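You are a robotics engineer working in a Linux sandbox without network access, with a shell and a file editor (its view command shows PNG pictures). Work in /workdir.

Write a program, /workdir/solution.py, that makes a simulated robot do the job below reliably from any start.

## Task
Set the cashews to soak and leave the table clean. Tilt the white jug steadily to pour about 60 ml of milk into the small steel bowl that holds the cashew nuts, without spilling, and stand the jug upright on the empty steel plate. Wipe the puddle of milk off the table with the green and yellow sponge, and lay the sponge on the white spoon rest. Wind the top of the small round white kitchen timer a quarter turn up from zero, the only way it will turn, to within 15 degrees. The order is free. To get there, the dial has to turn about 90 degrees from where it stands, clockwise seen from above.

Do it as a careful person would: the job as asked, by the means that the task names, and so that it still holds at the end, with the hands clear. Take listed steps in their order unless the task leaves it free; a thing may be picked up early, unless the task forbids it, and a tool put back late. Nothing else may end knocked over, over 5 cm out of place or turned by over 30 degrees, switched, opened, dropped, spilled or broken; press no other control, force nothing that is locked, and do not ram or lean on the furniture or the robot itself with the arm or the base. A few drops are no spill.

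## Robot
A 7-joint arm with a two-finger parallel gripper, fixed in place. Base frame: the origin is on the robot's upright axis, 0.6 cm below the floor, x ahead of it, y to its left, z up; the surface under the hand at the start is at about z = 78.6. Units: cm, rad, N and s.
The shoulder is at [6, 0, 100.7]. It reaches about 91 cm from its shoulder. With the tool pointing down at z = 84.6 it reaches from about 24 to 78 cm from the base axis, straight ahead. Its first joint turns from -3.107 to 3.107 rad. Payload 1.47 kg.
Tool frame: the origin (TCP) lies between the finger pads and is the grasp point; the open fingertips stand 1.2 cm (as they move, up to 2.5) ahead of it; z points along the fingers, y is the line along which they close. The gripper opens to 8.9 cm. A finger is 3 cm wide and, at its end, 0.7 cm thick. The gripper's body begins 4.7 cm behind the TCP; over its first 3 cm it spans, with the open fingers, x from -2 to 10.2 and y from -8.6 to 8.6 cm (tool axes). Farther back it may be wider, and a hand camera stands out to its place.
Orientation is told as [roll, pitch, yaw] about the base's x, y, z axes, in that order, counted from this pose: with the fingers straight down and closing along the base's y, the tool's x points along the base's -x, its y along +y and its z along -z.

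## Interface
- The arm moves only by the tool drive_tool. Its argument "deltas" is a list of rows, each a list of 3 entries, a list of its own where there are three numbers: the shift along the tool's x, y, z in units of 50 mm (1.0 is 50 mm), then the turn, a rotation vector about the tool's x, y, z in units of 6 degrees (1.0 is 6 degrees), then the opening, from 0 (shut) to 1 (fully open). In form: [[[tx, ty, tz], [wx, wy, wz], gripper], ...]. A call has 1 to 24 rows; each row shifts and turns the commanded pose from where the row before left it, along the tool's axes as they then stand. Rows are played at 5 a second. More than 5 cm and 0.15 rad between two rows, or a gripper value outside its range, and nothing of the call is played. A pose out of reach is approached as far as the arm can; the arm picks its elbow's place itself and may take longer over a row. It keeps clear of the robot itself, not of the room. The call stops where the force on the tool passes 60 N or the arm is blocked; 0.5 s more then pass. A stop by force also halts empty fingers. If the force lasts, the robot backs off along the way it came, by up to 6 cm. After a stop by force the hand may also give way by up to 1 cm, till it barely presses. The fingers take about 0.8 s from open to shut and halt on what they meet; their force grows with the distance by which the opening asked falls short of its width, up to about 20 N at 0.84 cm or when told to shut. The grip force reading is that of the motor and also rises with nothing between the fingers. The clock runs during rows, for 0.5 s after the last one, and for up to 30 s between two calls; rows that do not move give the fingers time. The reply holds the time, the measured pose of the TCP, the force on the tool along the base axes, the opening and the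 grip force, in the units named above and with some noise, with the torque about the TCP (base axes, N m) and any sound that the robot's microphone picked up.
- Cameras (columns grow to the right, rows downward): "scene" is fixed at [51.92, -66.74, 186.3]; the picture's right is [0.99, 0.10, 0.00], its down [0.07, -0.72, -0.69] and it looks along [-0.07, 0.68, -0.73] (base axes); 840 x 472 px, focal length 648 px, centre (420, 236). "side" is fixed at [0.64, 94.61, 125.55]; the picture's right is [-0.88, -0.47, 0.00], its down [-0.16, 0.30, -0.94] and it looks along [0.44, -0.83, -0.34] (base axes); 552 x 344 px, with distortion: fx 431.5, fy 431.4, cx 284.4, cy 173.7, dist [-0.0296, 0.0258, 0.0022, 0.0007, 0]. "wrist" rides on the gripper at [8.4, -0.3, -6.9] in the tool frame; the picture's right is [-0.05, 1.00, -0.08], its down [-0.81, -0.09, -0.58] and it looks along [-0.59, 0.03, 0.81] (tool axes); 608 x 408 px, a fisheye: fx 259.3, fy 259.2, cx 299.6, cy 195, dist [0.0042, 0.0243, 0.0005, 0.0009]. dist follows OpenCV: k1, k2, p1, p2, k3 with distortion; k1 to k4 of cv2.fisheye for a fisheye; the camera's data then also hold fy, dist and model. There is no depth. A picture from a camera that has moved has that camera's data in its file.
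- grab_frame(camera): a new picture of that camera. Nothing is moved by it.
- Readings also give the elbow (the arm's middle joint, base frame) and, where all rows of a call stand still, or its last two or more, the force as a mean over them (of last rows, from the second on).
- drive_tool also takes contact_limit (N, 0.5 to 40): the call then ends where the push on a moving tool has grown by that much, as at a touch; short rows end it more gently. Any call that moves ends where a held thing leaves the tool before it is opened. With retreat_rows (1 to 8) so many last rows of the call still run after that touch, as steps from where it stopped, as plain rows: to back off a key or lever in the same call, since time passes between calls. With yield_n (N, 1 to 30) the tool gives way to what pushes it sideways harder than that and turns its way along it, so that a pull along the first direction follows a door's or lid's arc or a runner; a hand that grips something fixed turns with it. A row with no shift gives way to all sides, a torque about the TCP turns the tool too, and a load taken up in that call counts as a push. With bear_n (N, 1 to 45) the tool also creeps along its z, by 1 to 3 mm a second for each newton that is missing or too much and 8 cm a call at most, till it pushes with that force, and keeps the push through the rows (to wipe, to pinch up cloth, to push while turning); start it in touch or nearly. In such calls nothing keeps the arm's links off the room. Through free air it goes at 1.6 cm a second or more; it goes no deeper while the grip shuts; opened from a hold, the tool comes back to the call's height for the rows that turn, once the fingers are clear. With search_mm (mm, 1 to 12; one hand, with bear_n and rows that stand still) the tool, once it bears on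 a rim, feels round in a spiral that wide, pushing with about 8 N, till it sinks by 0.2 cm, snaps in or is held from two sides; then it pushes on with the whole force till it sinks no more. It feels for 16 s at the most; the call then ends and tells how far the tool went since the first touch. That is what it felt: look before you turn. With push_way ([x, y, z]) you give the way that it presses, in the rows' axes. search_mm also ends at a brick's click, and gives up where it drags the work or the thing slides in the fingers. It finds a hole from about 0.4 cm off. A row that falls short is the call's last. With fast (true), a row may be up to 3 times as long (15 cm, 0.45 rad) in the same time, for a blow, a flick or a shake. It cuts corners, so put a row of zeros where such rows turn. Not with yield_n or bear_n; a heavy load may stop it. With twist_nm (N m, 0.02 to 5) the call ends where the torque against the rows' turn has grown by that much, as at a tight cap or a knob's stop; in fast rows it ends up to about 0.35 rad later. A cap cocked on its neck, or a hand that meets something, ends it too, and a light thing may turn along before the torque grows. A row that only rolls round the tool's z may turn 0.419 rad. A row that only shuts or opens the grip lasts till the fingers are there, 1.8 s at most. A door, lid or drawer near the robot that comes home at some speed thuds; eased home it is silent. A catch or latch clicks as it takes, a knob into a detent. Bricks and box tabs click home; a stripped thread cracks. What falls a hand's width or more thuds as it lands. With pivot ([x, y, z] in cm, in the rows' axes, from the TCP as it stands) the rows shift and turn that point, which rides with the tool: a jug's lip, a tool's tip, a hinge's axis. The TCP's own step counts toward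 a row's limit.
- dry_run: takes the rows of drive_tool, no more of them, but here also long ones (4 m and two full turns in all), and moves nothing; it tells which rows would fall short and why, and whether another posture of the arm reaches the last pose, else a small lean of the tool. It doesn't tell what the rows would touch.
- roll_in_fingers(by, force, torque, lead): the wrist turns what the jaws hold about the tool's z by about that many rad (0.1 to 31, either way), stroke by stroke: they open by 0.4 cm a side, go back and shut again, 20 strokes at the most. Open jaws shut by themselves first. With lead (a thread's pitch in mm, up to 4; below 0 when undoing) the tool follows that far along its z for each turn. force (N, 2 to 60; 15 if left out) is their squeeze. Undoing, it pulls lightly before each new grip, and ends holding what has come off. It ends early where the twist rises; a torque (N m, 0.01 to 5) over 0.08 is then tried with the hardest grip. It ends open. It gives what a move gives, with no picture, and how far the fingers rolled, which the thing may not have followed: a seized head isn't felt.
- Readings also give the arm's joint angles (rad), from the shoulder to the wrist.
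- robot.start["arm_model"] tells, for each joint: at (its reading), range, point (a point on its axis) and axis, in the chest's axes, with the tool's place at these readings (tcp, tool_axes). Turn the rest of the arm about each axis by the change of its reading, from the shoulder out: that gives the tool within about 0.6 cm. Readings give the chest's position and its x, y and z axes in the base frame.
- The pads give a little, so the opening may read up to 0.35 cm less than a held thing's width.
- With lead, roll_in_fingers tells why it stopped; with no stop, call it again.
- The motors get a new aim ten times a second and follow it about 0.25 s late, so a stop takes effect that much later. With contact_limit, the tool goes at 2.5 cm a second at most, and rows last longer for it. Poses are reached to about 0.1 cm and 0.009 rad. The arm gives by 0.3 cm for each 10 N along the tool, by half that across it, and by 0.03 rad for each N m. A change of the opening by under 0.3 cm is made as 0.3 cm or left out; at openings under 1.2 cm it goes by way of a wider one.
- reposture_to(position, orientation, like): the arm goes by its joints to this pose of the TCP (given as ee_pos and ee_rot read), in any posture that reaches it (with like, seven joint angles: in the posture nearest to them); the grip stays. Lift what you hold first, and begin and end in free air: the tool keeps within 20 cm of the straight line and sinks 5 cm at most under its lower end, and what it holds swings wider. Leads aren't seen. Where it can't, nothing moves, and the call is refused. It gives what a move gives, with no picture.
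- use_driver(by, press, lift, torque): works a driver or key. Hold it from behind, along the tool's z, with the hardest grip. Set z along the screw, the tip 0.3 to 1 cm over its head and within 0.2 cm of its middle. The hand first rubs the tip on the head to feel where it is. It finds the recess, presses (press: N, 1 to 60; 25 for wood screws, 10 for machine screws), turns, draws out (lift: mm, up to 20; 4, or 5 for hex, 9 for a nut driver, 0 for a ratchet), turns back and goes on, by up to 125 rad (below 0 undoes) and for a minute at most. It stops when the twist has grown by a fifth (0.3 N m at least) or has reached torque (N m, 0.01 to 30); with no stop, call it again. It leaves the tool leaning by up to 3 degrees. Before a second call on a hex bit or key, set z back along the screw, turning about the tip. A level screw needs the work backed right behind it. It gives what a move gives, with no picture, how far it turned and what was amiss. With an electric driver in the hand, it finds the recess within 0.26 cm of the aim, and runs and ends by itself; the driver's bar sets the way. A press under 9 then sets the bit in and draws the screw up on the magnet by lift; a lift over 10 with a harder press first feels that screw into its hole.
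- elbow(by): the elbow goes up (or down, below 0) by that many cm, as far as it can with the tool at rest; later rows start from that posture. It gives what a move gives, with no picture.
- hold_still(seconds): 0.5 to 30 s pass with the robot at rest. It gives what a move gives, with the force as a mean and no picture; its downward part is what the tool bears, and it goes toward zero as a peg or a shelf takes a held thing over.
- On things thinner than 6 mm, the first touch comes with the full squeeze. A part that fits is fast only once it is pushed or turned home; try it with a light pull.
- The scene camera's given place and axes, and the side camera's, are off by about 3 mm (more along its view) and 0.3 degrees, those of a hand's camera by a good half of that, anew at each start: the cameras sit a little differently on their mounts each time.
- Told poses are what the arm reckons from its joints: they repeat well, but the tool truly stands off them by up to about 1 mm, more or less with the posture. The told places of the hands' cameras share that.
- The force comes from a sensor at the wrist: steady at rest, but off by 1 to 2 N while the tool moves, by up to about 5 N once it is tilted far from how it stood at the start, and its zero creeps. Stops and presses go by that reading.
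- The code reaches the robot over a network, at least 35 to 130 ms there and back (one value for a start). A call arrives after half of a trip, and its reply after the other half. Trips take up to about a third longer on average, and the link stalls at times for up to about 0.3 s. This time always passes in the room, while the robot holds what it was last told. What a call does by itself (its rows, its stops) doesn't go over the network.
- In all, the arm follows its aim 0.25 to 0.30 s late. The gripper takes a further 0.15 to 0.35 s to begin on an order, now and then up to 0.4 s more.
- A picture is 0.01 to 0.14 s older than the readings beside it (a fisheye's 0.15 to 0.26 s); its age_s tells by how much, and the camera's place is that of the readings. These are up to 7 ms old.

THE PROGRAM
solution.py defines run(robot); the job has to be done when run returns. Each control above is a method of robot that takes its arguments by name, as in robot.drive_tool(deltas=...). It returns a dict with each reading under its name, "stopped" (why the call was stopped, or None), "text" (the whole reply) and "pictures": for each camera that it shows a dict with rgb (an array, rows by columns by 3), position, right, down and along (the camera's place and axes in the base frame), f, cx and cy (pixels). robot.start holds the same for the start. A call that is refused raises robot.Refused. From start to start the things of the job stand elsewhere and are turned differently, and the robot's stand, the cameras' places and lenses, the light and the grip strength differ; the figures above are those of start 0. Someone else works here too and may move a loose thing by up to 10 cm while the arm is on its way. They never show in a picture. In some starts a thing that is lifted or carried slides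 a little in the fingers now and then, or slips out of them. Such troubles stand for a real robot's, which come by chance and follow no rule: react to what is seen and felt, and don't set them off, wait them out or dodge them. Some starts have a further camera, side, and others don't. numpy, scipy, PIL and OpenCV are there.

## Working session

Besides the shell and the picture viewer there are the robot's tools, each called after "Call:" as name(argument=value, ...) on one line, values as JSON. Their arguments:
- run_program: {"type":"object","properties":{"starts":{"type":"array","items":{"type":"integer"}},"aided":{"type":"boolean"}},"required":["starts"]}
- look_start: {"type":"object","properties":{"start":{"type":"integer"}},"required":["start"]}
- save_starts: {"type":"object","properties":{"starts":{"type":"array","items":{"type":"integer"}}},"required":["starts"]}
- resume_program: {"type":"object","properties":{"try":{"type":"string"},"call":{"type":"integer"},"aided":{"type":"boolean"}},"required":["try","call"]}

Start 0 reads:
clock: 0.0
ee_pos: [33.95, 19.45, 111.37]
ee_rot: [0.0, 0.0, 0.007]
contact_force: [0.0, 0.0, 0.0]
torque: [0.0, 0.0, 0.0]
opening: 8.88
grip_force: 0.1
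joint angles: [0.962, -0.469, -0.26, 2.051, -0.115, 1.548, -2.417]
elbow: [2.11, -7.91, 129.11]
chest position: [0.01, -0.0, 100.7]
chest axes: [[1.0, -0.0002, 0.0], [0.0002, 1.0, 0.0], [0.0, 0.0, 1.0]]
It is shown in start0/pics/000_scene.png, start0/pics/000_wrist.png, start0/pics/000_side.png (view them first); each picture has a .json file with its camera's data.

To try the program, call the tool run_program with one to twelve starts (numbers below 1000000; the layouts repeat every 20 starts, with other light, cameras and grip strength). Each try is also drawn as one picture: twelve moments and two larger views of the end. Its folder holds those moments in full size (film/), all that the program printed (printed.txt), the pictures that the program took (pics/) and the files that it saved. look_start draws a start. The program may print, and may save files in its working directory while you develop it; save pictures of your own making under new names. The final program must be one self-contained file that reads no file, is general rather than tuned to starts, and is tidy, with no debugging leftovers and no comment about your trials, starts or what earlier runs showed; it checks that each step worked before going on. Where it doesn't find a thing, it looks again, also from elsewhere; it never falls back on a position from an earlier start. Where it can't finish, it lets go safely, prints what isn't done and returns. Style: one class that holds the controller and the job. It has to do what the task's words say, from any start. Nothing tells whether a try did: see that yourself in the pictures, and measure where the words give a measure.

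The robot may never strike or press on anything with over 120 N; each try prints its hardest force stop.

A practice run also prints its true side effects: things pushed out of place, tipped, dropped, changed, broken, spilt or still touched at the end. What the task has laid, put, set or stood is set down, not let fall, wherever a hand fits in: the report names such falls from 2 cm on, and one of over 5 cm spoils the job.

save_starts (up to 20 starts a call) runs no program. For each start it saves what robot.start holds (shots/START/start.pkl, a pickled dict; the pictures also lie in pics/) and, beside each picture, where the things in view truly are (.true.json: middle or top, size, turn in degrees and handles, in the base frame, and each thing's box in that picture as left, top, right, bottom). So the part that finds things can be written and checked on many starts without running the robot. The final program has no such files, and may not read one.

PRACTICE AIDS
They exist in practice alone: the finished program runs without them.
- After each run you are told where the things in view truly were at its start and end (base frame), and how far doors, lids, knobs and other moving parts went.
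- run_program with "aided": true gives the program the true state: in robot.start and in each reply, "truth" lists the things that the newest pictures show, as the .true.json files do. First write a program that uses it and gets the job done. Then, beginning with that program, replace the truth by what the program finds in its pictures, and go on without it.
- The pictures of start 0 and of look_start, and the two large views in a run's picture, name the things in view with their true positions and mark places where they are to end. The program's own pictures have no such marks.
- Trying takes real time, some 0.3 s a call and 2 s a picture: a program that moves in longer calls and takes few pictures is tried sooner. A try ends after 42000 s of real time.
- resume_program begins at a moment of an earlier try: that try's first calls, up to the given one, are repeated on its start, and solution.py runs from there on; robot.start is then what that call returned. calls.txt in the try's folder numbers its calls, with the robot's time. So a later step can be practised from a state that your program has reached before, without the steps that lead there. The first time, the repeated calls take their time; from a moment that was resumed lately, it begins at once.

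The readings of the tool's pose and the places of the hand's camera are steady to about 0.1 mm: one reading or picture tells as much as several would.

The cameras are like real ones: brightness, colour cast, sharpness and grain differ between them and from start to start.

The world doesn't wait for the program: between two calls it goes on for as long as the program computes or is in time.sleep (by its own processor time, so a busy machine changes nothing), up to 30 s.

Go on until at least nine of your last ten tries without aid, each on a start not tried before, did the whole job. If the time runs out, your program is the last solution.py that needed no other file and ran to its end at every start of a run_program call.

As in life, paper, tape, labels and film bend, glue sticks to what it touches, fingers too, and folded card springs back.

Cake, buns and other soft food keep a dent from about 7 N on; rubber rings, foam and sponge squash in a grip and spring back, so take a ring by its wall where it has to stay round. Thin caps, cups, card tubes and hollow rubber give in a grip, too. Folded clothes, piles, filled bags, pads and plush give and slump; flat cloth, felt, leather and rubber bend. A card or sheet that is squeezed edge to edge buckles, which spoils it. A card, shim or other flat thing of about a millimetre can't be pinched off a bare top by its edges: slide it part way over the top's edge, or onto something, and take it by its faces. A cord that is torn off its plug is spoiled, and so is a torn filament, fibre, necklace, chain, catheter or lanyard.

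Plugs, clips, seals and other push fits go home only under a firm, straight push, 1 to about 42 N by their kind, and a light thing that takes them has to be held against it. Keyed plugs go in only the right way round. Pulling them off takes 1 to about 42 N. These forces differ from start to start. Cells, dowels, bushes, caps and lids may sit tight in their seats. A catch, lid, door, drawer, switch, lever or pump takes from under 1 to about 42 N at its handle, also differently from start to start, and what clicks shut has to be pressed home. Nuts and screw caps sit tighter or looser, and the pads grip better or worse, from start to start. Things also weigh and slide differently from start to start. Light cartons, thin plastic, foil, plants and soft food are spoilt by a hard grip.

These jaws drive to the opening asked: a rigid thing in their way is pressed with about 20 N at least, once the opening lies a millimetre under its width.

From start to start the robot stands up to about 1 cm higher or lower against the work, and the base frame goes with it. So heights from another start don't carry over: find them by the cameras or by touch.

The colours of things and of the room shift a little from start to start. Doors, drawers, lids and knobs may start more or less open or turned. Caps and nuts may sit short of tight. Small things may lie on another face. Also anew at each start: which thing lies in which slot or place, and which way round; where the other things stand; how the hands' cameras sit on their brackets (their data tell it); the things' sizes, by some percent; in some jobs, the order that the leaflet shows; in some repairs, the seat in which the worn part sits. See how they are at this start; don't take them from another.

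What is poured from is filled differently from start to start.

```bash
cd /workdir && ls -laR . | head -50 && cat start0/pics/*.json; nproc; python3 -c "import cv2, numpy, scipy; print(cv2.__version__, numpy.__version__, scipy.__version__)"; python3 --version; pip list 2>/dev/null
```

```text
.:
total 16
drwxr-xr-x  4 agent agent 4096 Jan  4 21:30 .
drwxr-xr-x 22 root  root  4096 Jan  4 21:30 ..
drwxr-xr-x  2 agent agent 4096 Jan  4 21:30 pics
drwxr-xr-x  3 agent agent 4096 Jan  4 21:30 start0

./pics:
total 8
drwxr-xr-x 2 agent agent 4096 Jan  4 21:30 .
drwxr-xr-x 4 agent agent 4096 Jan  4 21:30 ..

./start0:
total 12
drwxr-xr-x 3 agent agent 4096 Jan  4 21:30 .
drwxr-xr-x 4 agent agent 4096 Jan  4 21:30 ..
drwxr-xr-x 2 agent agent 4096 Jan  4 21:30 pics

./start0/pics:
total 1268
drwxr-xr-x 2 agent agent   4096 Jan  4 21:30 .
drwxr-xr-x 3 agent agent   4096 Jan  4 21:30 ..
-rw-r--r-- 1 agent agent    195 Jan  1  1970 000_scene.json
-rw-r--r-- 1 agent agent 603156 Jan  1  1970 000_scene.png
-rw-r--r-- 1 agent agent    274 Jan  1  1970 000_side.json
-rw-r--r-- 1 agent agent 292228 Jan  1  1970 000_side.png
-rw-r--r-- 1 agent agent    268 Jan  1  1970 000_wrist.json
-rw-r--r-- 1 agent agent 376550 Jan  1  1970 000_wrist.png
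{"position": [51.92, -66.74, 186.3], "right": [0.9947, 0.1023, 0.0], "down": [0.0745, -0.7246, -0.6851], "along": [-0.0701, 0.6815, -0.7284], "f": 648.4, "cx": 420.0, "cy": 236.0, "age_s": 0.068}{"position": [0.64, 94.61, 125.55], "right": [-0.8821, -0.4711, 0.0], "down": [-0.1589, 0.2976, -0.9414], "along": [0.4435, -0.8304, -0.3374], "f": 431.5, "cx": 284.4, "cy": 173.7, "fy": 431.4, "dist": [-0.0296, 0.0258, 0.0022, 0.0007, 0], "model": "radial", "age_s": 0.094}{"position": [25.43, 19.13, 118.35], "right": [0.0456, 0.9959, 0.0782], "down": [0.8082, -0.0828, 0.583], "along": [0.5872, 0.0367, -0.8086], "f": 259.3, "cx": 299.6, "cy": 195.0, "fy": 259.2, "dist": [0.0042, 0.0243, 0.0005, 0.0009], "model": "fisheye", "age_s": 0.2}2
4.12.0 2.3.5 1.16.1
Python 3.13.15
```

View /workdir/start0/pics/000_scene.png

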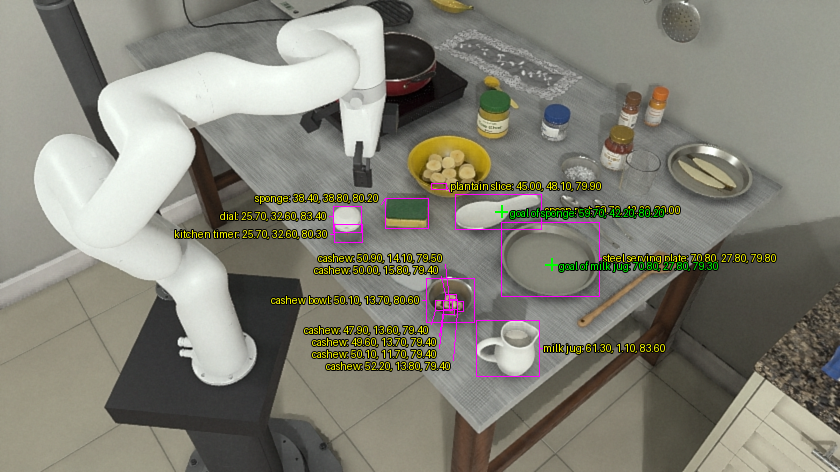

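View /workdir/start0/pics/000_wrist.png

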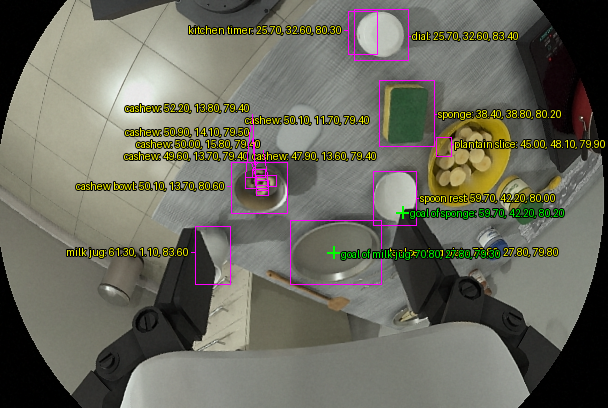

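View /workdir/start0/pics/000_side.png

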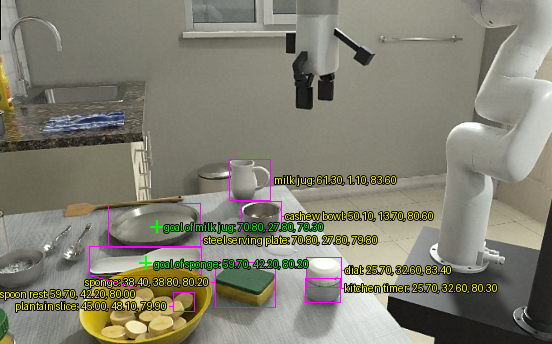

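Call:
save_starts(starts=[0,1,2,3,4,5,6,7,8,9,10,11,12,13,14,15,16,17,18,19])

```text
shots/0: start.pkl, pics/000_scene.true.json, pics/000_wrist.true.json, pics/000_side.true.json
shots/1: start.pkl, pics/000_scene.true.json, pics/000_wrist.true.json, pics/000_side.true.json
shots/2: start.pkl, pics/000_scene.true.json, pics/000_wrist.true.json, pics/000_side.true.json
shots/3: start.pkl, pics/000_scene.true.json, pics/000_wrist.true.json, pics/000_side.true.json
shots/4: start.pkl, pics/000_scene.true.json, pics/000_wrist.true.json, pics/000_side.true.json
shots/5: start.pkl, pics/000_scene.true.json, pics/000_wrist.true.json, pics/000_side.true.json
shots/6: start.pkl, pics/000_scene.true.json, pics/000_wrist.true.json, pics/000_side.true.json
shots/7: start.pkl, pics/000_scene.true.json, pics/000_wrist.true.json, pics/000_side.true.json
shots/8: start.pkl, pics/000_scene.true.json, pics/000_wrist.true.json, pics/000_side.true.json
shots/9: start.pkl, pics/000_scene.true.json, pics/000_wrist.true.json, pics/000_side.true.json
shots/10: start.pkl, pics/000_scene.true.json, pics/000_wrist.true.json, pics/000_side.true.json
shots/11: start.pkl, pics/000_scene.true.json, pics/000_wrist.true.json, pics/000_side.true.json
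shots/12: start.pkl, pics/000_scene.true.json, pics/000_wrist.true.json, pics/000_side.true.json
shots/13: start.pkl, pics/000_scene.true.json, pics/000_wrist.true.json, pics/000_side.true.json
shots/14: start.pkl, pics/000_scene.true.json, pics/000_wrist.true.json, pics/000_side.true.json
shots/15: start.pkl, pics/000_scene.true.json, pics/000_wrist.true.json, pics/000_side.true.json
shots/16: start.pkl, pics/000_scene.true.json, pics/000_wrist.true.json, pics/000_side.true.json
shots/17: start.pkl, pics/000_scene.true.json, pics/000_wrist.true.json, pics/000_side.true.json
shots/18: start.pkl, pics/000_scene.true.json, pics/000_wrist.true.json, pics/000_side.true.json
shots/19: start.pkl, pics/000_scene.true.json, pics/000_wrist.true.json, pics/000_side.true.json
```

```bash
cd /workdir && ls -R shots/0 && cat shots/0/pics/000_scene.true.json && python3 -c "
import pickle
s=pickle.load(open('shots/0/start.pkl','rb'))
for k,v in s.items():
    if k=='pictures':
        for c,p in v.items():
            print(c,{a:(b.shape if hasattr(b,'shape') else b) for a,b in p.items()})
    else: print(k,repr(v))
"; free -g; python3 -c "import torch"; python3 -c "import sklearn"; which gcc g++ cc
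```

```text
shots/0:
pics
start.pkl

shots/0/pics:
000_scene.json
000_scene.png
000_scene.true.json
000_side.json
000_side.png
000_side.true.json
000_wrist.json
000_wrist.png
000_wrist.true.json
{"time_s": 0.0, "things": [{"name": "milk jug", "centre": [61.3, 1.1, 83.6], "size": [11.5, 7.5, 10.0], "yaw": -166.0, "tilt": 0, "foot_top_z": [78.6, 88.6], "handles": [[56.1, -0.2, 84.9]], "box": [476, 320, 539, 376]}, {"name": "cashew bowl", "centre": [50.1, 13.7, 80.6], "size": [9.6, 9.4, 4.1], "yaw": -180.0, "tilt": 0, "foot_top_z": [78.6, 82.6], "box": [426, 278, 474, 322]}, {"name": "steel serving plate", "centre": [70.8, 27.8, 79.8], "size": [21.0, 20.7, 2.4], "yaw": -42.0, "tilt": 0, "foot_top_z": [78.6, 81.0], "box": [501, 222, 599, 296]}, {"name": "sponge", "centre": [38.4, 38.8, 80.2], "corners": [[42.8, 41.9, 78.9], [33.8, 41.6, 78.9], [34.0, 35.6, 80.3], [43.0, 35.9, 81.5]], "top_z": 81.8, "box": [385, 198, 428, 228]}, {"name": "spoon rest", "centre": [59.7, 42.2, 80.0], "size": [21.8, 9.5, 2.8], "yaw": -149.0, "tilt": 0, "foot_top_z": [78.6, 81.4], "box": [455, 194, 541, 229]}, {"name": "dial", "centre": [25.7, 32.6, 83.4], "moves": "turns", "axis": [0.0, 0.0, -1.0], "pivot": [25.7, 32.6, 82.5], "now": 0.0, "shut_open": [0.0, 355.0], "box": [333, 206, 361, 232]}, {"name": "kitchen timer", "centre": [25.7, 32.6, 80.3], "size": [6.2, 6.2, 3.4], "yaw": 8.0, "tilt": 0, "foot_top_z": [78.6, 82.0], "box": [334, 224, 362, 242]}, {"name": "cashew", "centre": [47.9, 13.6, 79.4], "size": [1.4, 2.4, 0.8], "yaw": -162.0, "tilt": 2, "foot_top_z": [78.9, 79.8], "box": [435, 300, 443, 310]}, {"name": "cashew", "centre": [50.0, 15.8, 79.4], "size": [1.4, 2.4, 0.8], "yaw": 112.0, "tilt": 2, "foot_top_z": [78.9, 79.8], "box": [445, 294, 456, 300]}, {"name": "cashew", "centre": [49.6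, 13.7, 79.4], "size": [1.4, 2.4, 0.8], "yaw": -153.0, "tilt": 2, "foot_top_z": [78.9, 79.8], "box": [443, 300, 452, 310]}, {"name": "cashew", "centre": [50.9, 14.1, 79.5], "size": [1.4, 2.4, 0.8], "yaw": 24.0, "tilt": 42, "foot_top_z": [78.7, 80.3], "box": [449, 299, 457, 309]}, {"name": "cashew", "centre": [50.1, 11.7, 79.4], "size": [1.4, 2.4, 0.8], "yaw": -68.0, "tilt": 2, "foot_top_z": [78.9, 79.8], "box": [443, 309, 454, 314]}, {"name": "cashew", "centre": [52.2, 13.8, 79.4], "size": [1.4, 2.4, 0.8], "yaw": 21.0, "tilt": 2, "foot_top_z": [78.9, 79.8], "box": [457, 301, 463, 311]}, {"name": "plantain slice", "centre": [45.0, 48.1, 79.9], "corners": [[45.5, 49.8, 79.8], [43.2, 48.8, 80.2], [44.5, 46.3, 80.1], [46.7, 47.3, 79.7]], "top_z": 80.8, "box": [431, 183, 446, 189]}]}stopped None
text 'clock: 0.0\nee_pos: [33.95, 19.45, 111.37]\nee_rot: [0.0, 0.0, 0.007]\ncontact_force: [0.0, 0.0, 0.0]\ntorque: [0.0, 0.0, 0.0]\nopening: 8.88\ngrip_force: 0.1\njoint angles: [0.962, -0.469, -0.26, 2.051, -0.115, 1.548, -2.417]\nelbow: [2.11, -7.91, 129.11]\nchest position: [0.01, -0.0, 100.7]\nchest axes: [[1.0, -0.0002, 0.0], [0.0002, 1.0, 0.0], [0.0, 0.0, 1.0]]'
clock 0.0
ee_pos [33.95, 19.45, 111.37]
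ee_rot [0.0, 0.0, 0.007]
contact_force [0.0, 0.0, 0.0]
torque [0.0, 0.0, 0.0]
opening 8.88
grip_force 0.1
joint angles [0.962, -0.469, -0.26, 2.051, -0.115, 1.548, -2.417]
elbow [2.11, -7.91, 129.11]
chest position [0.01, -0.0, 100.7]
chest axes [[1.0, -0.0002, 0.0], [0.0002, 1.0, 0.0], [0.0, 0.0, 1.0]]
scene {'position': (3,), 'right': (3,), 'down': (3,), 'along': (3,), 'f': 648.4, 'cx': 420.0, 'cy': 236.0, 'age_s': 0.068, 'rgb': (472, 840, 3)}
wrist {'position': (3,), 'right': (3,), 'down': (3,), 'along': (3,), 'f': 259.3, 'cx': 299.6, 'cy': 195.0, 'fy': 259.2, 'dist': (4,), 'model': 'fisheye', 'age_s': 0.2, 'rgb': (408, 608, 3)}
side {'position': (3,), 'right': (3,), 'down': (3,), 'along': (3,), 'f': 431.5, 'cx': 284.4, 'cy': 173.7, 'fy': 431.4, 'dist': (5,), 'model': 'radial', 'age_s': 0.094, 'rgb': (344, 552, 3)}
arm_model {'at': [0.96133, -0.47002, -0.25953, 2.05006, -0.11554, 1.54811, -2.41728], 'range': [[-3.05433, 3.05433], [-2.02458, 2.05949], [-3.05433, 3.05433], [-0.05236, 3.15905], [-3.05433, 3.05433], [-1.65806, 3.10669], [-3.05433, 3.05433]], 'point': [[6.0, 0.0, 0.0], [6.0, 0.0, 0.0], [-1.6, -10.88, 26.12], [2.1, -7.94, 28.42], [28.31, 14.38, 35.34], [28.31, 14.38, 35.34], [33.96, 19.46, 25.64]], 'axis': [[0.0, 0.0, 1.0], [-0.82, 0.5724, 0.0], [-0.2592, -0.3714, 0.8916], [-0.6616, 0.7408, 0.1162], [0.7439, 0.6679, -0.0226], [-0.6681, 0.7441, 0.0009], [-0.0006, 0.0007, -1.0]], 'slides': [False, False, False, False, False, False, False], 'tcp': [33.95, 19.47, 10.66], 'tool_axes': [[-1.0, -0.0073, 0.0006], [-0.0073, 1.0, 0.0007], [-0.0006, 0.0007, -1.0]]}
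               total        used        free      shared  buff/cache   available
Mem:               3           0           3           0           0           3
Swap:              0           0           0Traceback (most recent call last):
  File "<string>", line 1, in <module>
    import torch
ModuleNotFoundError: No module named 'torch'
Traceback (most recent call last):
  File "<string>", line 1, in <module>
    import sklearn
ModuleNotFoundError: No module named 'sklearn'
which: no gcc in (/usr/local/sbin:/usr/local/bin:/usr/sbin:/usr/bin:/sbin:/bin)
which: no g++ in (/usr/local/sbin:/usr/local/bin:/usr/sbin:/usr/bin:/sbin:/bin)
which: no cc in (/usr/local/sbin:/usr/local/bin:/usr/sbin:/usr/bin:/sbin:/bin)
```

```bash
cd /workdir && mkdir -p dev view && cat > dev/common.py <<'E'
import pickle, json, numpy as np, cv2, glob, os
def load(s):
    return pickle.load(open(f'/workdir/shots/{s}/start.pkl','rb'))
def truth(s):
    d={}
    for c in ('side','wrist','scene'):
        f=f'/workdir/shots/{s}/pics/000_{c}.true.json'
        if os.path.exists(f):
            for t in json.load(open(f))['things']: d[t['name']]=t
    return d
def save(n,im):
    cv2.imwrite('/workdir/view/'+n+'.png', im[...,::-1] if im.ndim==3 else im)
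def grid(ims,n):
    h=max(i.shape[0] for i in ims); w=max(i.shape[1] for i in ims)
    ims=[np.pad(i if i.ndim==3 else np.dstack([i]*3),((0,h-i.shape[0]),(0,w-i.shape[1]),(0,0))) for i in ims]
    while len(ims)%n: ims.append(np.zeros_like(ims[0]))
    return np.vstack([np.hstack(ims[i:i+n]) for i in range(0,len(ims),n)])
E
cd dev && python3 -c "
from common import *
for s in range(20):
    S=load(s);T=truth(s)
    print(s,S['ee_pos'],S['ee_rot'],list(S['pictures']),S['pictures']['scene']['position'],S['pictures']['scene']['f'],S['pictures']['side']['position'],S['chest position'])
    for n in ['milk jug','cashew bowl','steel serving plate','sponge','spoon rest','dial','kitchen timer']:
        t=T.get(n); print('    ',{k:v for k,v in t.items() if k not in('box','moves','axis','shut_open')} if t else (n,None))
for k in range(5):
    save(f'g{k}',grid([load(s)['pictures']['scene']['rgb'] for s in range(4*k,4*k+4)],2))
"
```

```text
0 [33.95, 19.45, 111.37] [0.0, 0.0, 0.007] ['scene', 'wrist', 'side'] [ 51.92 -66.74 186.3 ] 648.4 [  0.64  94.61 125.55] [0.01, -0.0, 100.7]
     {'name': 'milk jug', 'centre': [61.3, 1.1, 83.6], 'size': [11.5, 7.5, 10.0], 'yaw': -166.0, 'tilt': 0, 'foot_top_z': [78.6, 88.6], 'handles': [[56.1, -0.2, 84.9]]}
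     {'name': 'cashew bowl', 'centre': [50.1, 13.7, 80.6], 'size': [9.6, 9.4, 4.1], 'yaw': -180.0, 'tilt': 0, 'foot_top_z': [78.6, 82.6]}
     {'name': 'steel serving plate', 'centre': [70.8, 27.8, 79.8], 'size': [21.0, 20.7, 2.4], 'yaw': -42.0, 'tilt': 0, 'foot_top_z': [78.6, 81.0]}
     {'name': 'sponge', 'centre': [38.4, 38.8, 80.2], 'corners': [[42.8, 41.9, 78.9], [33.8, 41.6, 78.9], [34.0, 35.6, 80.3], [43.0, 35.9, 81.5]], 'top_z': 81.8}
     {'name': 'spoon rest', 'centre': [59.7, 42.2, 80.0], 'size': [21.8, 9.5, 2.8], 'yaw': -149.0, 'tilt': 0, 'foot_top_z': [78.6, 81.4]}
     {'name': 'dial', 'centre': [25.7, 32.6, 83.4], 'pivot': [25.7, 32.6, 82.5], 'now': 0.0}
     {'name': 'kitchen timer', 'centre': [25.7, 32.6, 80.3], 'size': [6.2, 6.2, 3.4], 'yaw': 8.0, 'tilt': 0, 'foot_top_z': [78.6, 82.0]}
1 [45.51, 7.83, 107.31] [0.0, 0.0, 0.0] ['scene', 'wrist', 'side'] [ 23.97  87.14 155.02] 648.4 [ 44.27 -68.09 126.19] [-0.02, -0.02, 100.68]
     {'name': 'milk jug', 'centre': [63.4, 5.2, 83.9], 'size': [11.5, 7.5, 10.0], 'yaw': -74.0, 'tilt': 0, 'foot_top_z': [78.9, 88.9], 'handles': [[64.9, 0.0, 85.3]]}
     {'name': 'cashew bowl', 'centre': [53.3, 13.0, 81.0], 'size': [9.6, 9.4, 4.1], 'yaw': -38.0, 'tilt': 0, 'foot_top_z': [78.9, 83.0]}
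     {'name': 'steel serving plate', 'centre': [70.1, 27.2, 80.1], 'size': [21.0, 20.7, 2.4], 'yaw': -47.0, 'tilt': 0, 'foot_top_z': [78.9, 81.3]}
     {'name': 'sponge', 'centre': [22.4, 28.9, 80.6], 'corners': [[27.8, 29.2, 79.2], [20.0, 33.8, 79.2], [17.0, 28.6, 79.2], [24.7, 24.1, 80.6]], 'top_z': 82.1}
     {'name': 'spoon rest', 'centre': [54.0, 37.2, 80.3], 'size': [21.8, 9.5, 2.8], 'yaw': -146.0, 'tilt': 0, 'foot_top_z': [78.9, 81.8]}
     {'name': 'dial', 'centre': [36.2, 38.6, 83.7], 'pivot': [36.2, 38.6, 82.9], 'now': 0.0}
     {'name': 'kitchen timer', 'centre': [36.2, 38.6, 80.7], 'size': [6.2, 6.2, 3.4], 'yaw': -105.0, 'tilt': 0, 'foot_top_z': [78.9, 82.4]}
2 [42.69, 3.86, 109.13] [0.0, 0.0, 0.0] ['scene', 'wrist', 'side'] [ 85.09  55.39 172.81] 499.6 [ 14.68 -66.28 122.  ] [0.01, -0.01, 100.7]
     {'name': 'milk jug', 'centre': [51.5, -9.7, 83.5], 'size': [11.5, 7.5, 10.0], 'yaw': -89.0, 'tilt': 0, 'foot_top_z': [78.5, 88.5], 'handles': [[51.7, -15.1, 84.8]]}
     {'name': 'cashew bowl', 'centre': [53.9, 12.6, 80.5], 'size': [9.6, 9.4, 4.1], 'yaw': 88.0, 'tilt': 0, 'foot_top_z': [78.5, 82.5]}
     {'name': 'steel serving plate', 'centre': [66.9, 23.1, 79.7], 'size': [21.0, 20.7, 2.4], 'yaw': -53.0, 'tilt': 0, 'foot_top_z': [78.5, 80.9]}
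     {'name': 'sponge', 'centre': [16.3, 33.0, 80.1], 'corners': [[16.4, 38.4, 78.8], [11.4, 35.2, 78.8], [16.2, 27.6, 80.2], [21.2, 30.8, 78.8]], 'top_z': 81.7}
     {'name': 'spoon rest', 'centre': [57.8, 38.3, 79.9], 'size': [21.8, 9.5, 2.8], 'yaw': -141.0, 'tilt': 0, 'foot_top_z': [78.5, 81.3]}
     {'name': 'dial', 'centre': [23.9, 43.8, 83.3], 'pivot': [23.9, 43.8, 82.4], 'now': 0.0}
     ('kitchen timer', None)
3 [45.71, 27.5, 109.52] [0.0, 0.0, 0.0] ['scene', 'wrist', 'side'] [-37.93  74.39 202.59] 648.4 [142.15 -34.89 136.82] [-0.0, -0.01, 100.7]
     {'name': 'milk jug', 'centre': [55.6, -0.6, 83.9], 'size': [11.5, 7.5, 10.0], 'yaw': -47.0, 'tilt': 0, 'foot_top_z': [78.9, 88.9], 'handles': [[59.2, -4.5, 85.2]]}
     {'name': 'cashew bowl', 'centre': [41.1, 10.6, 80.9], 'size': [9.6, 9.4, 4.1], 'yaw': 36.0, 'tilt': 0, 'foot_top_z': [78.9, 82.9]}
     {'name': 'steel serving plate', 'centre': [63.1, 27.0, 80.1], 'size': [21.0, 20.7, 2.4], 'yaw': -28.0, 'tilt': 0, 'foot_top_z': [78.9, 81.3]}
     {'name': 'sponge', 'centre': [19.8, 24.7, 80.5], 'corners': [[24.6, 27.1, 79.2], [19.4, 30.0, 79.2], [15.0, 22.3, 80.6], [20.2, 19.3, 79.2]], 'top_z': 82.1}
     {'name': 'spoon rest', 'centre': [51.8, 40.9, 80.3], 'size': [21.8, 9.5, 2.8], 'yaw': -133.0, 'tilt': 0, 'foot_top_z': [78.9, 81.7]}
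     {'name': 'dial', 'centre': [4.7, 54.5, 83.7], 'pivot': [4.7, 54.5, 82.8], 'now': 0.0}
     ('kitchen timer', None)
4 [47.04, 25.28, 114.71] [0.0, 0.0, 0.0] ['scene', 'wrist', 'side'] [ 91.49 -38.63 158.48] 563.6 [-45.34  70.3  132.74] [0.02, 0.01, 100.7]
     {'name': 'milk jug', 'centre': [61.3, -4.7, 83.1], 'size': [11.5, 7.5, 10.0], 'yaw': 142.0, 'tilt': 0, 'foot_top_z': [78.1, 88.1], 'handles': [[57.1, -1.5, 84.4]]}
     {'name': 'cashew bowl', 'centre': [52.6, 5.7, 80.1], 'size': [9.6, 9.4, 4.1], 'yaw': -56.0, 'tilt': 0, 'foot_top_z': [78.1, 82.1]}
     {'name': 'steel serving plate', 'centre': [73.4, 16.4, 79.3], 'size': [21.0, 20.7, 2.4], 'yaw': -63.0, 'tilt': 0, 'foot_top_z': [78.1, 80.5]}
     {'name': 'sponge', 'centre': [25.7, 19.6, 79.7], 'corners': [[29.2, 23.6, 79.8], [23.3, 24.4, 78.4], [22.1, 15.5, 78.4], [28.0, 14.8, 78.4]], 'top_z': 81.3}
     {'name': 'spoon rest', 'centre': [62.4, 30.0, 79.5], 'size': [21.8, 9.5, 2.8], 'yaw': -136.0, 'tilt': 0, 'foot_top_z': [78.1, 80.9]}
     {'name': 'dial', 'centre': [17.7, 51.9, 82.9], 'pivot': [17.7, 51.9, 82.0], 'now': 0.0}
     ('kitchen timer', None)
5 [38.86, 4.49, 114.44] [0.0, 0.0, 0.002] ['scene', 'wrist', 'side'] [ 40.55  89.61 175.78] 617.1 [-31.08  93.84 132.94] [-0.01, 0.0, 100.69]
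     {'name': 'milk jug', 'centre': [57.0, -3.9, 82.8], 'size': [11.5, 7.5, 10.0], 'yaw': 151.0, 'tilt': 0, 'foot_top_z': [77.8, 87.8], 'handles': [[52.3, -1.3, 84.2]]}
     {'name': 'cashew bowl', 'centre': [45.0, 7.7, 79.9], 'size': [9.6, 9.4, 4.1], 'yaw': -62.0, 'tilt': 0, 'foot_top_z': [77.8, 81.9]}
     {'name': 'steel serving plate', 'centre': [64.8, 24.1, 79.0], 'size': [21.0, 20.7, 2.4], 'yaw': -40.0, 'tilt': 0, 'foot_top_z': [77.8, 80.2]}
     {'name': 'sponge', 'centre': [14.1, 32.3, 79.5], 'corners': [[13.8, 37.7, 79.5], [9.0, 34.1, 78.2], [14.3, 26.9, 78.2], [19.1, 30.4, 78.2]], 'top_z': 81.0}
     {'name': 'spoon rest', 'centre': [54.5, 39.4, 79.3], 'size': [21.8, 9.5, 2.8], 'yaw': -134.0, 'tilt': 0, 'foot_top_z': [77.8, 80.7]}
     {'name': 'dial', 'centre': [1.3, 43.7, 82.6], 'pivot': [1.3, 43.7, 81.8], 'now': 0.0}
     ('kitchen timer', None)
6 [38.96, 11.04, 106.87] [0.0, 0.0, 0.0] ['scene', 'wrist', 'side'] [111.12  36.17 160.86] 448.8 [ 39.68 -61.15 133.87] [-0.01, -0.0, 100.68]
     {'name': 'milk jug', 'centre': [63.1, 11.0, 82.1], 'size': [11.5, 7.5, 10.0], 'yaw': 2.0, 'tilt': 0, 'foot_top_z': [77.1, 87.1], 'handles': [[68.4, 11.2, 83.5]]}
     {'name': 'cashew bowl', 'centre': [43.9, 7.3, 79.1], 'size': [9.6, 9.4, 4.1], 'yaw': 50.0, 'tilt': 0, 'foot_top_z': [77.1, 81.2]}
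     {'name': 'steel serving plate', 'centre': [70.0, 28.8, 78.3], 'size': [21.0, 20.7, 2.4], 'yaw': -34.0, 'tilt': 0, 'foot_top_z': [77.1, 79.5]}
     {'name': 'sponge', 'centre': [28.6, 47.3, 78.7], 'corners': [[33.5, 49.6, 77.4], [28.4, 52.7, 78.8], [23.7, 45.0, 80.0], [28.9, 42.0, 78.8]], 'top_z': 80.3}
     {'name': 'spoon rest', 'centre': [58.8, 43.1, 78.5], 'size': [21.8, 9.5, 2.8], 'yaw': -137.0, 'tilt': 0, 'foot_top_z': [77.1, 79.9]}
     {'name': 'dial', 'centre': [17.4, 52.1, 81.9], 'pivot': [17.4, 52.1, 81.0], 'now': 0.0}
     ('kitchen timer', None)
7 [5.54, 43.07, 114.37] [-0.002, 0.0, 0.002] ['scene', 'wrist', 'side'] [ 33.56 118.   146.17] 648.4 [ 58.21 -54.83 130.75] [0.01, -0.0, 100.69]
     {'name': 'milk jug', 'centre': [59.1, 6.7, 82.1], 'size': [11.5, 7.5, 10.0], 'yaw': 15.0, 'tilt': 0, 'foot_top_z': [77.1, 87.1], 'handles': [[64.2, 8.1, 83.5]]}
     {'name': 'cashew bowl', 'centre': [53.2, 19.8, 79.1], 'size': [9.6, 9.4, 4.1], 'yaw': -30.0, 'tilt': 0, 'foot_top_z': [77.1, 81.2]}
     {'name': 'steel serving plate', 'centre': [68.4, 36.2, 78.3], 'size': [21.0, 20.7, 2.4], 'yaw': -46.0, 'tilt': 0, 'foot_top_z': [77.1, 79.5]}
     {'name': 'sponge', 'centre': [16.4, 36.7, 78.7], 'corners': [[21.7, 36.2, 77.4], [14.7, 41.8, 78.8], [11.0, 37.1, 77.4], [18.0, 31.5, 77.4]], 'top_z': 80.3}
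     {'name': 'spoon rest', 'centre': [55.4, 47.7, 78.5], 'size': [21.8, 9.5, 2.8], 'yaw': -129.0, 'tilt': 0, 'foot_top_z': [77.1, 79.9]}
     {'name': 'dial', 'centre': [3.4, 51.7, 81.9], 'pivot': [3.4, 51.7, 81.0], 'now': 0.0}
     {'name': 'kitchen timer', 'centre': [3.4, 51.7, 78.8], 'size': [6.2, 6.2, 3.4], 'yaw': 39.0, 'tilt': 0, 'foot_top_z': [77.1, 80.5]}
8 [39.37, 5.39, 107.58] [0.0, 0.0, 0.0] ['scene', 'wrist', 'side'] [ 95.63 -54.31 161.78] 427.1 [ 59.56 -92.84 127.4 ] [0.01, -0.01, 100.7]
     {'name': 'milk jug', 'centre': [34.4, -23.8, 82.4], 'size': [11.5, 7.5, 10.0], 'yaw': -74.0, 'tilt': 0, 'foot_top_z': [77.4, 87.4], 'handles': [[35.9, -28.9, 83.8]]}
     {'name': 'cashew bowl', 'centre': [45.9, -21.7, 79.5], 'size': [9.6, 9.4, 4.1], 'yaw': -89.0, 'tilt': 0, 'foot_top_z': [77.4, 81.5]}
     {'name': 'steel serving plate', 'centre': [67.0, -23.5, 78.6], 'size': [21.0, 20.7, 2.4], 'yaw': -73.0, 'tilt': 0, 'foot_top_z': [77.4, 79.8]}
     {'name': 'sponge', 'centre': [32.8, 4.4, 79.0], 'corners': [[37.2, 7.5, 80.3], [31.6, 9.6, 77.7], [28.4, 1.3, 77.7], [33.9, -0.9, 77.7]], 'top_z': 80.6}
     {'name': 'spoon rest', 'centre': [65.7, -5.5, 78.8], 'size': [21.8, 9.5, 2.8], 'yaw': -163.0, 'tilt': 0, 'foot_top_z': [77.4, 80.2]}
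     {'name': 'dial', 'centre': [40.4, 36.6, 82.2], 'pivot': [40.4, 36.6, 81.4], 'now': 0.0}
     ('kitchen timer', None)
9 [36.65, -38.18, 115.15] [-0.002, 0.0, 0.0] ['scene', 'wrist', 'side'] [ 66.61  70.83 151.69] 614.9 [ 75.89 -83.68 131.88] [-0.01, -0.0, 100.7]
     {'name': 'milk jug', 'centre': [38.1, -36.9, 82.4], 'size': [11.5, 7.5, 10.0], 'yaw': 162.0, 'tilt': 0, 'foot_top_z': [77.4, 87.4], 'handles': [[33.1, -35.3, 83.8]]}
     {'name': 'cashew bowl', 'centre': [45.6, -21.8, 79.5], 'size': [9.6, 9.4, 4.1], 'yaw': 91.0, 'tilt': 0, 'foot_top_z': [77.4, 81.5]}
     {'name': 'steel serving plate', 'centre': [67.1, -22.6, 78.6], 'size': [21.0, 20.7, 2.4], 'yaw': -84.0, 'tilt': 0, 'foot_top_z': [77.4, 79.8]}
     {'name': 'sponge', 'centre': [37.9, 3.1, 79.1], 'corners': [[42.6, 5.7, 77.8], [33.7, 6.4, 77.8], [33.2, 0.5, 79.2], [42.1, -0.3, 80.4]], 'top_z': 80.6}
     {'name': 'spoon rest', 'centre': [66.4, -5.8, 78.9], 'size': [21.8, 9.5, 2.8], 'yaw': -176.0, 'tilt': 0, 'foot_top_z': [77.4, 80.3]}
     {'name': 'dial', 'centre': [38.0, 30.1, 82.2], 'pivot': [38.0, 30.1, 81.4], 'now': 0.0}
     ('kitchen timer', None)
10 [44.95, 28.69, 106.89] [0.0, 0.0, 0.0] ['scene', 'wrist', 'side'] [ 87.22 -29.64 168.29] 519.9 [ 46.64 -71.88 119.04] [0.01, -0.01, 100.7]
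     {'name': 'milk jug', 'centre': [60.5, -8.9, 83.4], 'size': [11.5, 7.5, 10.0], 'yaw': -129.0, 'tilt': 0, 'foot_top_z': [78.4, 88.4], 'handles': [[57.2, -13.1, 84.8]]}
     {'name': 'cashew bowl', 'centre': [48.8, 1.2, 80.5], 'size': [9.6, 9.4, 4.1], 'yaw': -109.0, 'tilt': 0, 'foot_top_z': [78.4, 82.5]}
     {'name': 'steel serving plate', 'centre': [75.7, 18.4, 79.6], 'size': [21.0, 20.7, 2.4], 'yaw': -36.0, 'tilt': 0, 'foot_top_z': [78.4, 80.8]}
     {'name': 'sponge', 'centre': [28.5, 24.4, 80.1], 'corners': [[31.5, 28.9, 81.3], [25.5, 28.9, 80.2], [25.6, 19.9, 78.8], [31.6, 19.9, 80.2]], 'top_z': 81.6}
     {'name': 'spoon rest', 'centre': [66.9, 33.4, 79.9], 'size': [21.8, 9.5, 2.8], 'yaw': -148.0, 'tilt': 0, 'foot_top_z': [78.4, 81.3]}
     {'name': 'dial', 'centre': [15.6, 41.6, 83.2], 'pivot': [15.6, 41.6, 82.4], 'now': 0.0}
     ('kitchen timer', None)
11 [37.66, -10.82, 110.87] [0.0, 0.0, 0.0] ['scene', 'wrist', 'side'] [107.24 -59.21 145.67] 487.9 [ 60.3  -96.07 127.8 ] [0.0, -0.0, 100.69]
     {'name': 'milk jug', 'centre': [32.4, -41.8, 82.7], 'size': [11.5, 7.5, 10.0], 'yaw': 39.0, 'tilt': 0, 'foot_top_z': [77.7, 87.7], 'handles': [[36.5, -38.4, 84.1]]}
     {'name': 'cashew bowl', 'centre': [41.0, -27.0, 79.7], 'size': [9.6, 9.4, 4.1], 'yaw': 180.0, 'tilt': 0, 'foot_top_z': [77.7, 81.8]}
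     {'name': 'steel serving plate', 'centre': [63.5, -28.1, 78.9], 'size': [21.0, 20.7, 2.4], 'yaw': -83.0, 'tilt': 0, 'foot_top_z': [77.7, 80.1]}
     {'name': 'sponge', 'centre': [48.5, 12.5, 79.3], 'corners': [[52.1, 8.5, 78.0], [50.8, 17.4, 79.4], [44.9, 16.5, 78.0], [46.2, 7.6, 78.0]], 'top_z': 80.9}
     {'name': 'spoon rest', 'centre': [63.3, -10.6, 79.1], 'size': [21.8, 9.5, 2.8], 'yaw': 166.0, 'tilt': 0, 'foot_top_z': [77.7, 80.5]}
     {'name': 'dial', 'centre': [38.4, 33.1, 82.5], 'pivot': [38.4, 33.1, 81.6], 'now': 0.0}
     ('kitchen timer', None)
12 [21.63, 42.24, 106.64] [0.002, 0.0, 0.002] ['scene', 'wrist', 'side'] [ 66.1  -43.21 164.4 ] 632.4 [111.66 -39.61 114.41] [-0.01, -0.0, 100.7]
     {'name': 'milk jug', 'centre': [46.6, -6.6, 82.9], 'size': [11.5, 7.5, 10.0], 'yaw': -75.0, 'tilt': 0, 'foot_top_z': [77.9, 87.9], 'handles': [[48.0, -11.7, 84.3]]}
     {'name': 'cashew bowl', 'centre': [56.1, 3.5, 80.0], 'size': [9.6, 9.4, 4.1], 'yaw': -59.0, 'tilt': 0, 'foot_top_z': [77.9, 82.0]}
     {'name': 'steel serving plate', 'centre': [69.1, 14.6, 79.1], 'size': [21.0, 20.7, 2.4], 'yaw': -61.0, 'tilt': 0, 'foot_top_z': [77.9, 80.3]}
     {'name': 'sponge', 'centre': [30.7, 27.4, 79.5], 'corners': [[30.6, 32.8, 79.6], [25.7, 29.3, 78.2], [30.8, 22.0, 78.2], [35.7, 25.4, 78.2]], 'top_z': 81.1}
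     {'name': 'spoon rest', 'centre': [61.4, 31.0, 79.3], 'size': [21.8, 9.5, 2.8], 'yaw': -147.0, 'tilt': 0, 'foot_top_z': [77.9, 80.7]}
     {'name': 'dial', 'centre': [20.0, 44.7, 82.7], 'pivot': [20.0, 44.7, 81.9], 'now': 0.0}
     {'name': 'kitchen timer', 'centre': [20.0, 44.7, 79.6], 'size': [6.2, 6.2, 3.4], 'yaw': 97.0, 'tilt': 0, 'foot_top_z': [77.9, 81.4]}
13 [38.12, -9.04, 114.38] [0.0, 0.0, -0.002] ['scene', 'wrist', 'side'] [ 95.55 -10.42 164.61] 478.9 [ 92.44 -87.12 135.02] [0.01, -0.0, 100.69]
     {'name': 'milk jug', 'centre': [47.9, -1.8, 83.2], 'size': [11.5, 7.5, 10.0], 'yaw': 146.0, 'tilt': 0, 'foot_top_z': [78.2, 88.2], 'handles': [[43.4, 1.2, 84.6]]}
     {'name': 'cashew bowl', 'centre': [59.3, 5.5, 80.3], 'size': [9.6, 9.4, 4.1], 'yaw': -97.0, 'tilt': 0, 'foot_top_z': [78.2, 82.3]}
     {'name': 'steel serving plate', 'centre': [68.2, 22.4, 79.4], 'size': [21.0, 20.7, 2.4], 'yaw': -55.0, 'tilt': 0, 'foot_top_z': [78.2, 80.6]}
     {'name': 'sponge', 'centre': [38.5, 36.0, 79.9], 'corners': [[43.9, 35.5, 80.0], [36.9, 41.1, 81.1], [33.1, 36.4, 78.6], [40.1, 30.8, 78.6]], 'top_z': 81.4}
     {'name': 'spoon rest', 'centre': [60.3, 37.5, 79.7], 'size': [21.8, 9.5, 2.8], 'yaw': -151.0, 'tilt': 0, 'foot_top_z': [78.2, 81.1]}
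     {'name': 'dial', 'centre': [26.9, 44.3, 83.0], 'pivot': [26.9, 44.3, 82.2], 'now': 0.0}
     ('kitchen timer', None)
14 [41.88, -19.74, 109.17] [0.0, 0.0, 0.0] ['scene', 'wrist', 'side'] [ 22.49  79.42 175.75] 648.4 [ 51.29 111.59 133.52] [0.02, -0.01, 100.69]
     {'name': 'milk jug', 'centre': [57.5, -10.4, 82.7], 'size': [11.5, 7.5, 10.0], 'yaw': 138.0, 'tilt': 0, 'foot_top_z': [77.7, 87.7], 'handles': [[53.5, -6.9, 84.1]]}
     {'name': 'cashew bowl', 'centre': [54.1, 3.4, 79.8], 'size': [9.6, 9.4, 4.1], 'yaw': 140.0, 'tilt': 0, 'foot_top_z': [77.7, 81.8]}
     {'name': 'steel serving plate', 'centre': [68.5, 15.7, 78.9], 'size': [21.0, 20.7, 2.4], 'yaw': -41.0, 'tilt': 0, 'foot_top_z': [77.7, 80.1]}
     {'name': 'sponge', 'centre': [28.4, 23.1, 79.3], 'corners': [[33.3, 25.4, 78.0], [24.4, 26.8, 80.6], [23.5, 20.8, 78.0], [32.3, 19.4, 78.0]], 'top_z': 80.9}
     {'name': 'spoon rest', 'centre': [59.8, 29.7, 79.1], 'size': [21.8, 9.5, 2.8], 'yaw': -152.0, 'tilt': 0, 'foot_top_z': [77.7, 80.5]}
     {'name': 'dial', 'centre': [8.5, 38.4, 82.5], 'pivot': [8.5, 38.4, 81.7], 'now': 0.0}
     ('kitchen timer', None)
15 [23.01, 38.38, 114.91] [-0.002, 0.0, 0.002] ['scene', 'wrist', 'side'] [110.35 -23.42 148.57] 476.2 [ 59.54 -67.18 126.39] [0.01, -0.0, 100.71]
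     {'name': 'milk jug', 'centre': [50.5, -1.2, 83.4], 'size': [11.5, 7.5, 10.0], 'yaw': 13.0, 'tilt': 0, 'foot_top_z': [78.4, 88.4], 'handles': [[55.7, 0.0, 84.8]]}
     {'name': 'cashew bowl', 'centre': [56.0, 11.5, 80.5], 'size': [9.6, 9.4, 4.1], 'yaw': -153.0, 'tilt': 0, 'foot_top_z': [78.4, 82.5]}
     {'name': 'steel serving plate', 'centre': [74.1, 21.1, 79.6], 'size': [21.0, 20.7, 2.4], 'yaw': -38.0, 'tilt': 0, 'foot_top_z': [78.4, 80.8]}
     {'name': 'sponge', 'centre': [30.7, 25.8, 80.0], 'corners': [[35.0, 28.9, 78.7], [26.1, 28.7, 80.1], [26.3, 22.7, 78.7], [35.2, 22.9, 78.7]], 'top_z': 81.6}
     {'name': 'spoon rest', 'centre': [62.7, 36.0, 79.8], 'size': [21.8, 9.5, 2.8], 'yaw': -139.0, 'tilt': 0, 'foot_top_z': [78.4, 81.2]}
     {'name': 'dial', 'centre': [19.4, 54.7, 83.2], 'pivot': [19.4, 54.7, 82.4], 'now': 0.0}
     {'name': 'kitchen timer', 'centre': [19.4, 54.7, 80.1], 'size': [6.2, 6.2, 3.4], 'yaw': 29.0, 'tilt': 0, 'foot_top_z': [78.4, 81.9]}
16 [39.02, 20.94, 108.68] [0.0, 0.0, 0.0] ['scene', 'wrist', 'side'] [-22.29  80.21 156.56] 570.7 [ 68.07 -57.5  130.56] [-0.01, 0.01, 100.71]
     {'name': 'milk jug', 'centre': [53.2, -2.6, 83.8], 'size': [11.5, 7.5, 10.0], 'yaw': -94.0, 'tilt': 0, 'foot_top_z': [78.8, 88.8], 'handles': [[52.8, -7.9, 85.1]]}
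     {'name': 'cashew bowl', 'centre': [51.1, 17.8, 80.8], 'size': [9.6, 9.4, 4.1], 'yaw': 145.0, 'tilt': 0, 'foot_top_z': [78.8, 82.8]}
     {'name': 'steel serving plate', 'centre': [67.7, 28.2, 80.0], 'size': [21.0, 20.7, 2.4], 'yaw': -51.0, 'tilt': 0, 'foot_top_z': [78.8, 81.1]}
     {'name': 'sponge', 'centre': [23.2, 41.2, 80.4], 'corners': [[24.1, 46.5, 80.4], [18.6, 44.0, 79.1], [22.3, 35.8, 79.1], [27.7, 38.3, 79.1]], 'top_z': 81.9}
     {'name': 'spoon rest', 'centre': [57.1, 41.1, 80.2], 'size': [21.8, 9.5, 2.8], 'yaw': -136.0, 'tilt': 0, 'foot_top_z': [78.8, 81.6]}
     {'name': 'dial', 'centre': [5.3, 45.3, 83.5], 'pivot': [5.3, 45.3, 82.7], 'now': 0.0}
     ('kitchen timer', None)
17 [44.51, -11.89, 113.74] [0.0, 0.0, 0.0] ['scene', 'wrist', 'side'] [  3.31  92.31 154.3 ] 648.4 [ 70.32 -70.42 134.06] [-0.0, 0.0, 100.69]
     {'name': 'milk jug', 'centre': [61.9, -9.2, 83.6], 'size': [11.5, 7.5, 10.0], 'yaw': 58.0, 'tilt': 0, 'foot_top_z': [78.6, 88.6], 'handles': [[64.7, -4.7, 84.9]]}
     {'name': 'cashew bowl', 'centre': [51.9, -0.1, 80.6], 'size': [9.6, 9.4, 4.1], 'yaw': -115.0, 'tilt': 0, 'foot_top_z': [78.6, 82.6]}
     {'name': 'steel serving plate', 'centre': [75.5, 13.3, 79.8], 'size': [21.0, 20.7, 2.4], 'yaw': -62.0, 'tilt': 0, 'foot_top_z': [78.6, 80.9]}
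     {'name': 'sponge', 'centre': [39.1, 25.0, 80.2], 'corners': [[44.1, 26.8, 81.5], [39.4, 30.4, 78.9], [34.0, 23.2, 78.9], [38.8, 19.6, 78.9]], 'top_z': 81.7}
     {'name': 'spoon rest', 'centre': [64.7, 28.9, 80.0], 'size': [21.8, 9.5, 2.8], 'yaw': -141.0, 'tilt': 0, 'foot_top_z': [78.6, 81.4]}
     {'name': 'dial', 'centre': [12.1, 34.2, 83.3], 'pivot': [12.1, 34.2, 82.5], 'now': 0.0}
     ('kitchen timer', None)
18 [37.82, -35.9, 110.64] [0.0, 0.0, -0.002] ['scene', 'wrist', 'side'] [108.74  89.73 160.06] 648.4 [ -20.7  -109.92  146.89] [-0.01, -0.0, 100.7]
     {'name': 'milk jug', 'centre': [45.5, -35.9, 82.1], 'size': [11.5, 7.5, 10.0], 'yaw': 142.0, 'tilt': 0, 'foot_top_z': [77.1, 87.1], 'handles': [[41.2, -32.7, 83.5]]}
     {'name': 'cashew bowl', 'centre': [33.4, -19.7, 79.2], 'size': [9.6, 9.4, 4.1], 'yaw': -160.0, 'tilt': 0, 'foot_top_z': [77.1, 81.2]}
     {'name': 'steel serving plate', 'centre': [63.3, -23.0, 78.3], 'size': [21.0, 20.7, 2.4], 'yaw': -100.0, 'tilt': 0, 'foot_top_z': [77.1, 79.5]}
     {'name': 'sponge', 'centre': [45.9, 7.1, 78.8], 'corners': [[50.4, 10.0, 77.5], [44.9, 12.4, 77.5], [41.3, 4.2, 78.8], [46.8, 1.8, 77.5]], 'top_z': 80.3}
     {'name': 'spoon rest', 'centre': [66.3, -5.4, 78.6], 'size': [21.8, 9.5, 2.8], 'yaw': -171.0, 'tilt': 0, 'foot_top_z': [77.1, 80.0]}
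     {'name': 'dial', 'centre': [29.2, 26.0, 81.9], 'pivot': [29.2, 26.0, 81.1], 'now': 0.0}
     ('kitchen timer', None)
19 [38.97, 36.52, 107.22] [0.0, 0.0, 0.0] ['scene', 'wrist', 'side'] [-15.61  85.58 145.53] 646.3 [115.29  -5.7  133.91] [0.02, 0.01, 100.72]
     {'name': 'milk jug', 'centre': [46.2, -4.1, 83.9], 'size': [11.5, 7.5, 10.0], 'yaw': 138.0, 'tilt': 0, 'foot_top_z': [78.9, 88.9], 'handles': [[42.2, -0.5, 85.2]]}
     {'name': 'cashew bowl', 'centre': [47.0, 14.9, 80.9], 'size': [9.6, 9.4, 4.1], 'yaw': 34.0, 'tilt': 0, 'foot_top_z': [78.9, 82.9]}
     {'name': 'steel serving plate', 'centre': [64.1, 26.9, 80.1], 'size': [21.0, 20.7, 2.4], 'yaw': -44.0, 'tilt': 0, 'foot_top_z': [78.9, 81.2]}
     {'name': 'sponge', 'centre': [26.3, 42.5, 80.5], 'corners': [[28.4, 47.5, 79.2], [22.5, 46.3, 79.2], [24.2, 37.5, 80.5], [30.1, 38.7, 79.2]], 'top_z': 82.0}
     {'name': 'spoon rest', 'centre': [54.6, 41.0, 80.3], 'size': [21.8, 9.5, 2.8], 'yaw': -152.0, 'tilt': 0, 'foot_top_z': [78.9, 81.7]}
     {'name': 'dial', 'centre': [10.8, 37.5, 83.6], 'pivot': [10.8, 37.5, 82.8], 'now': 0.0}
     ('kitchen timer', None)
```

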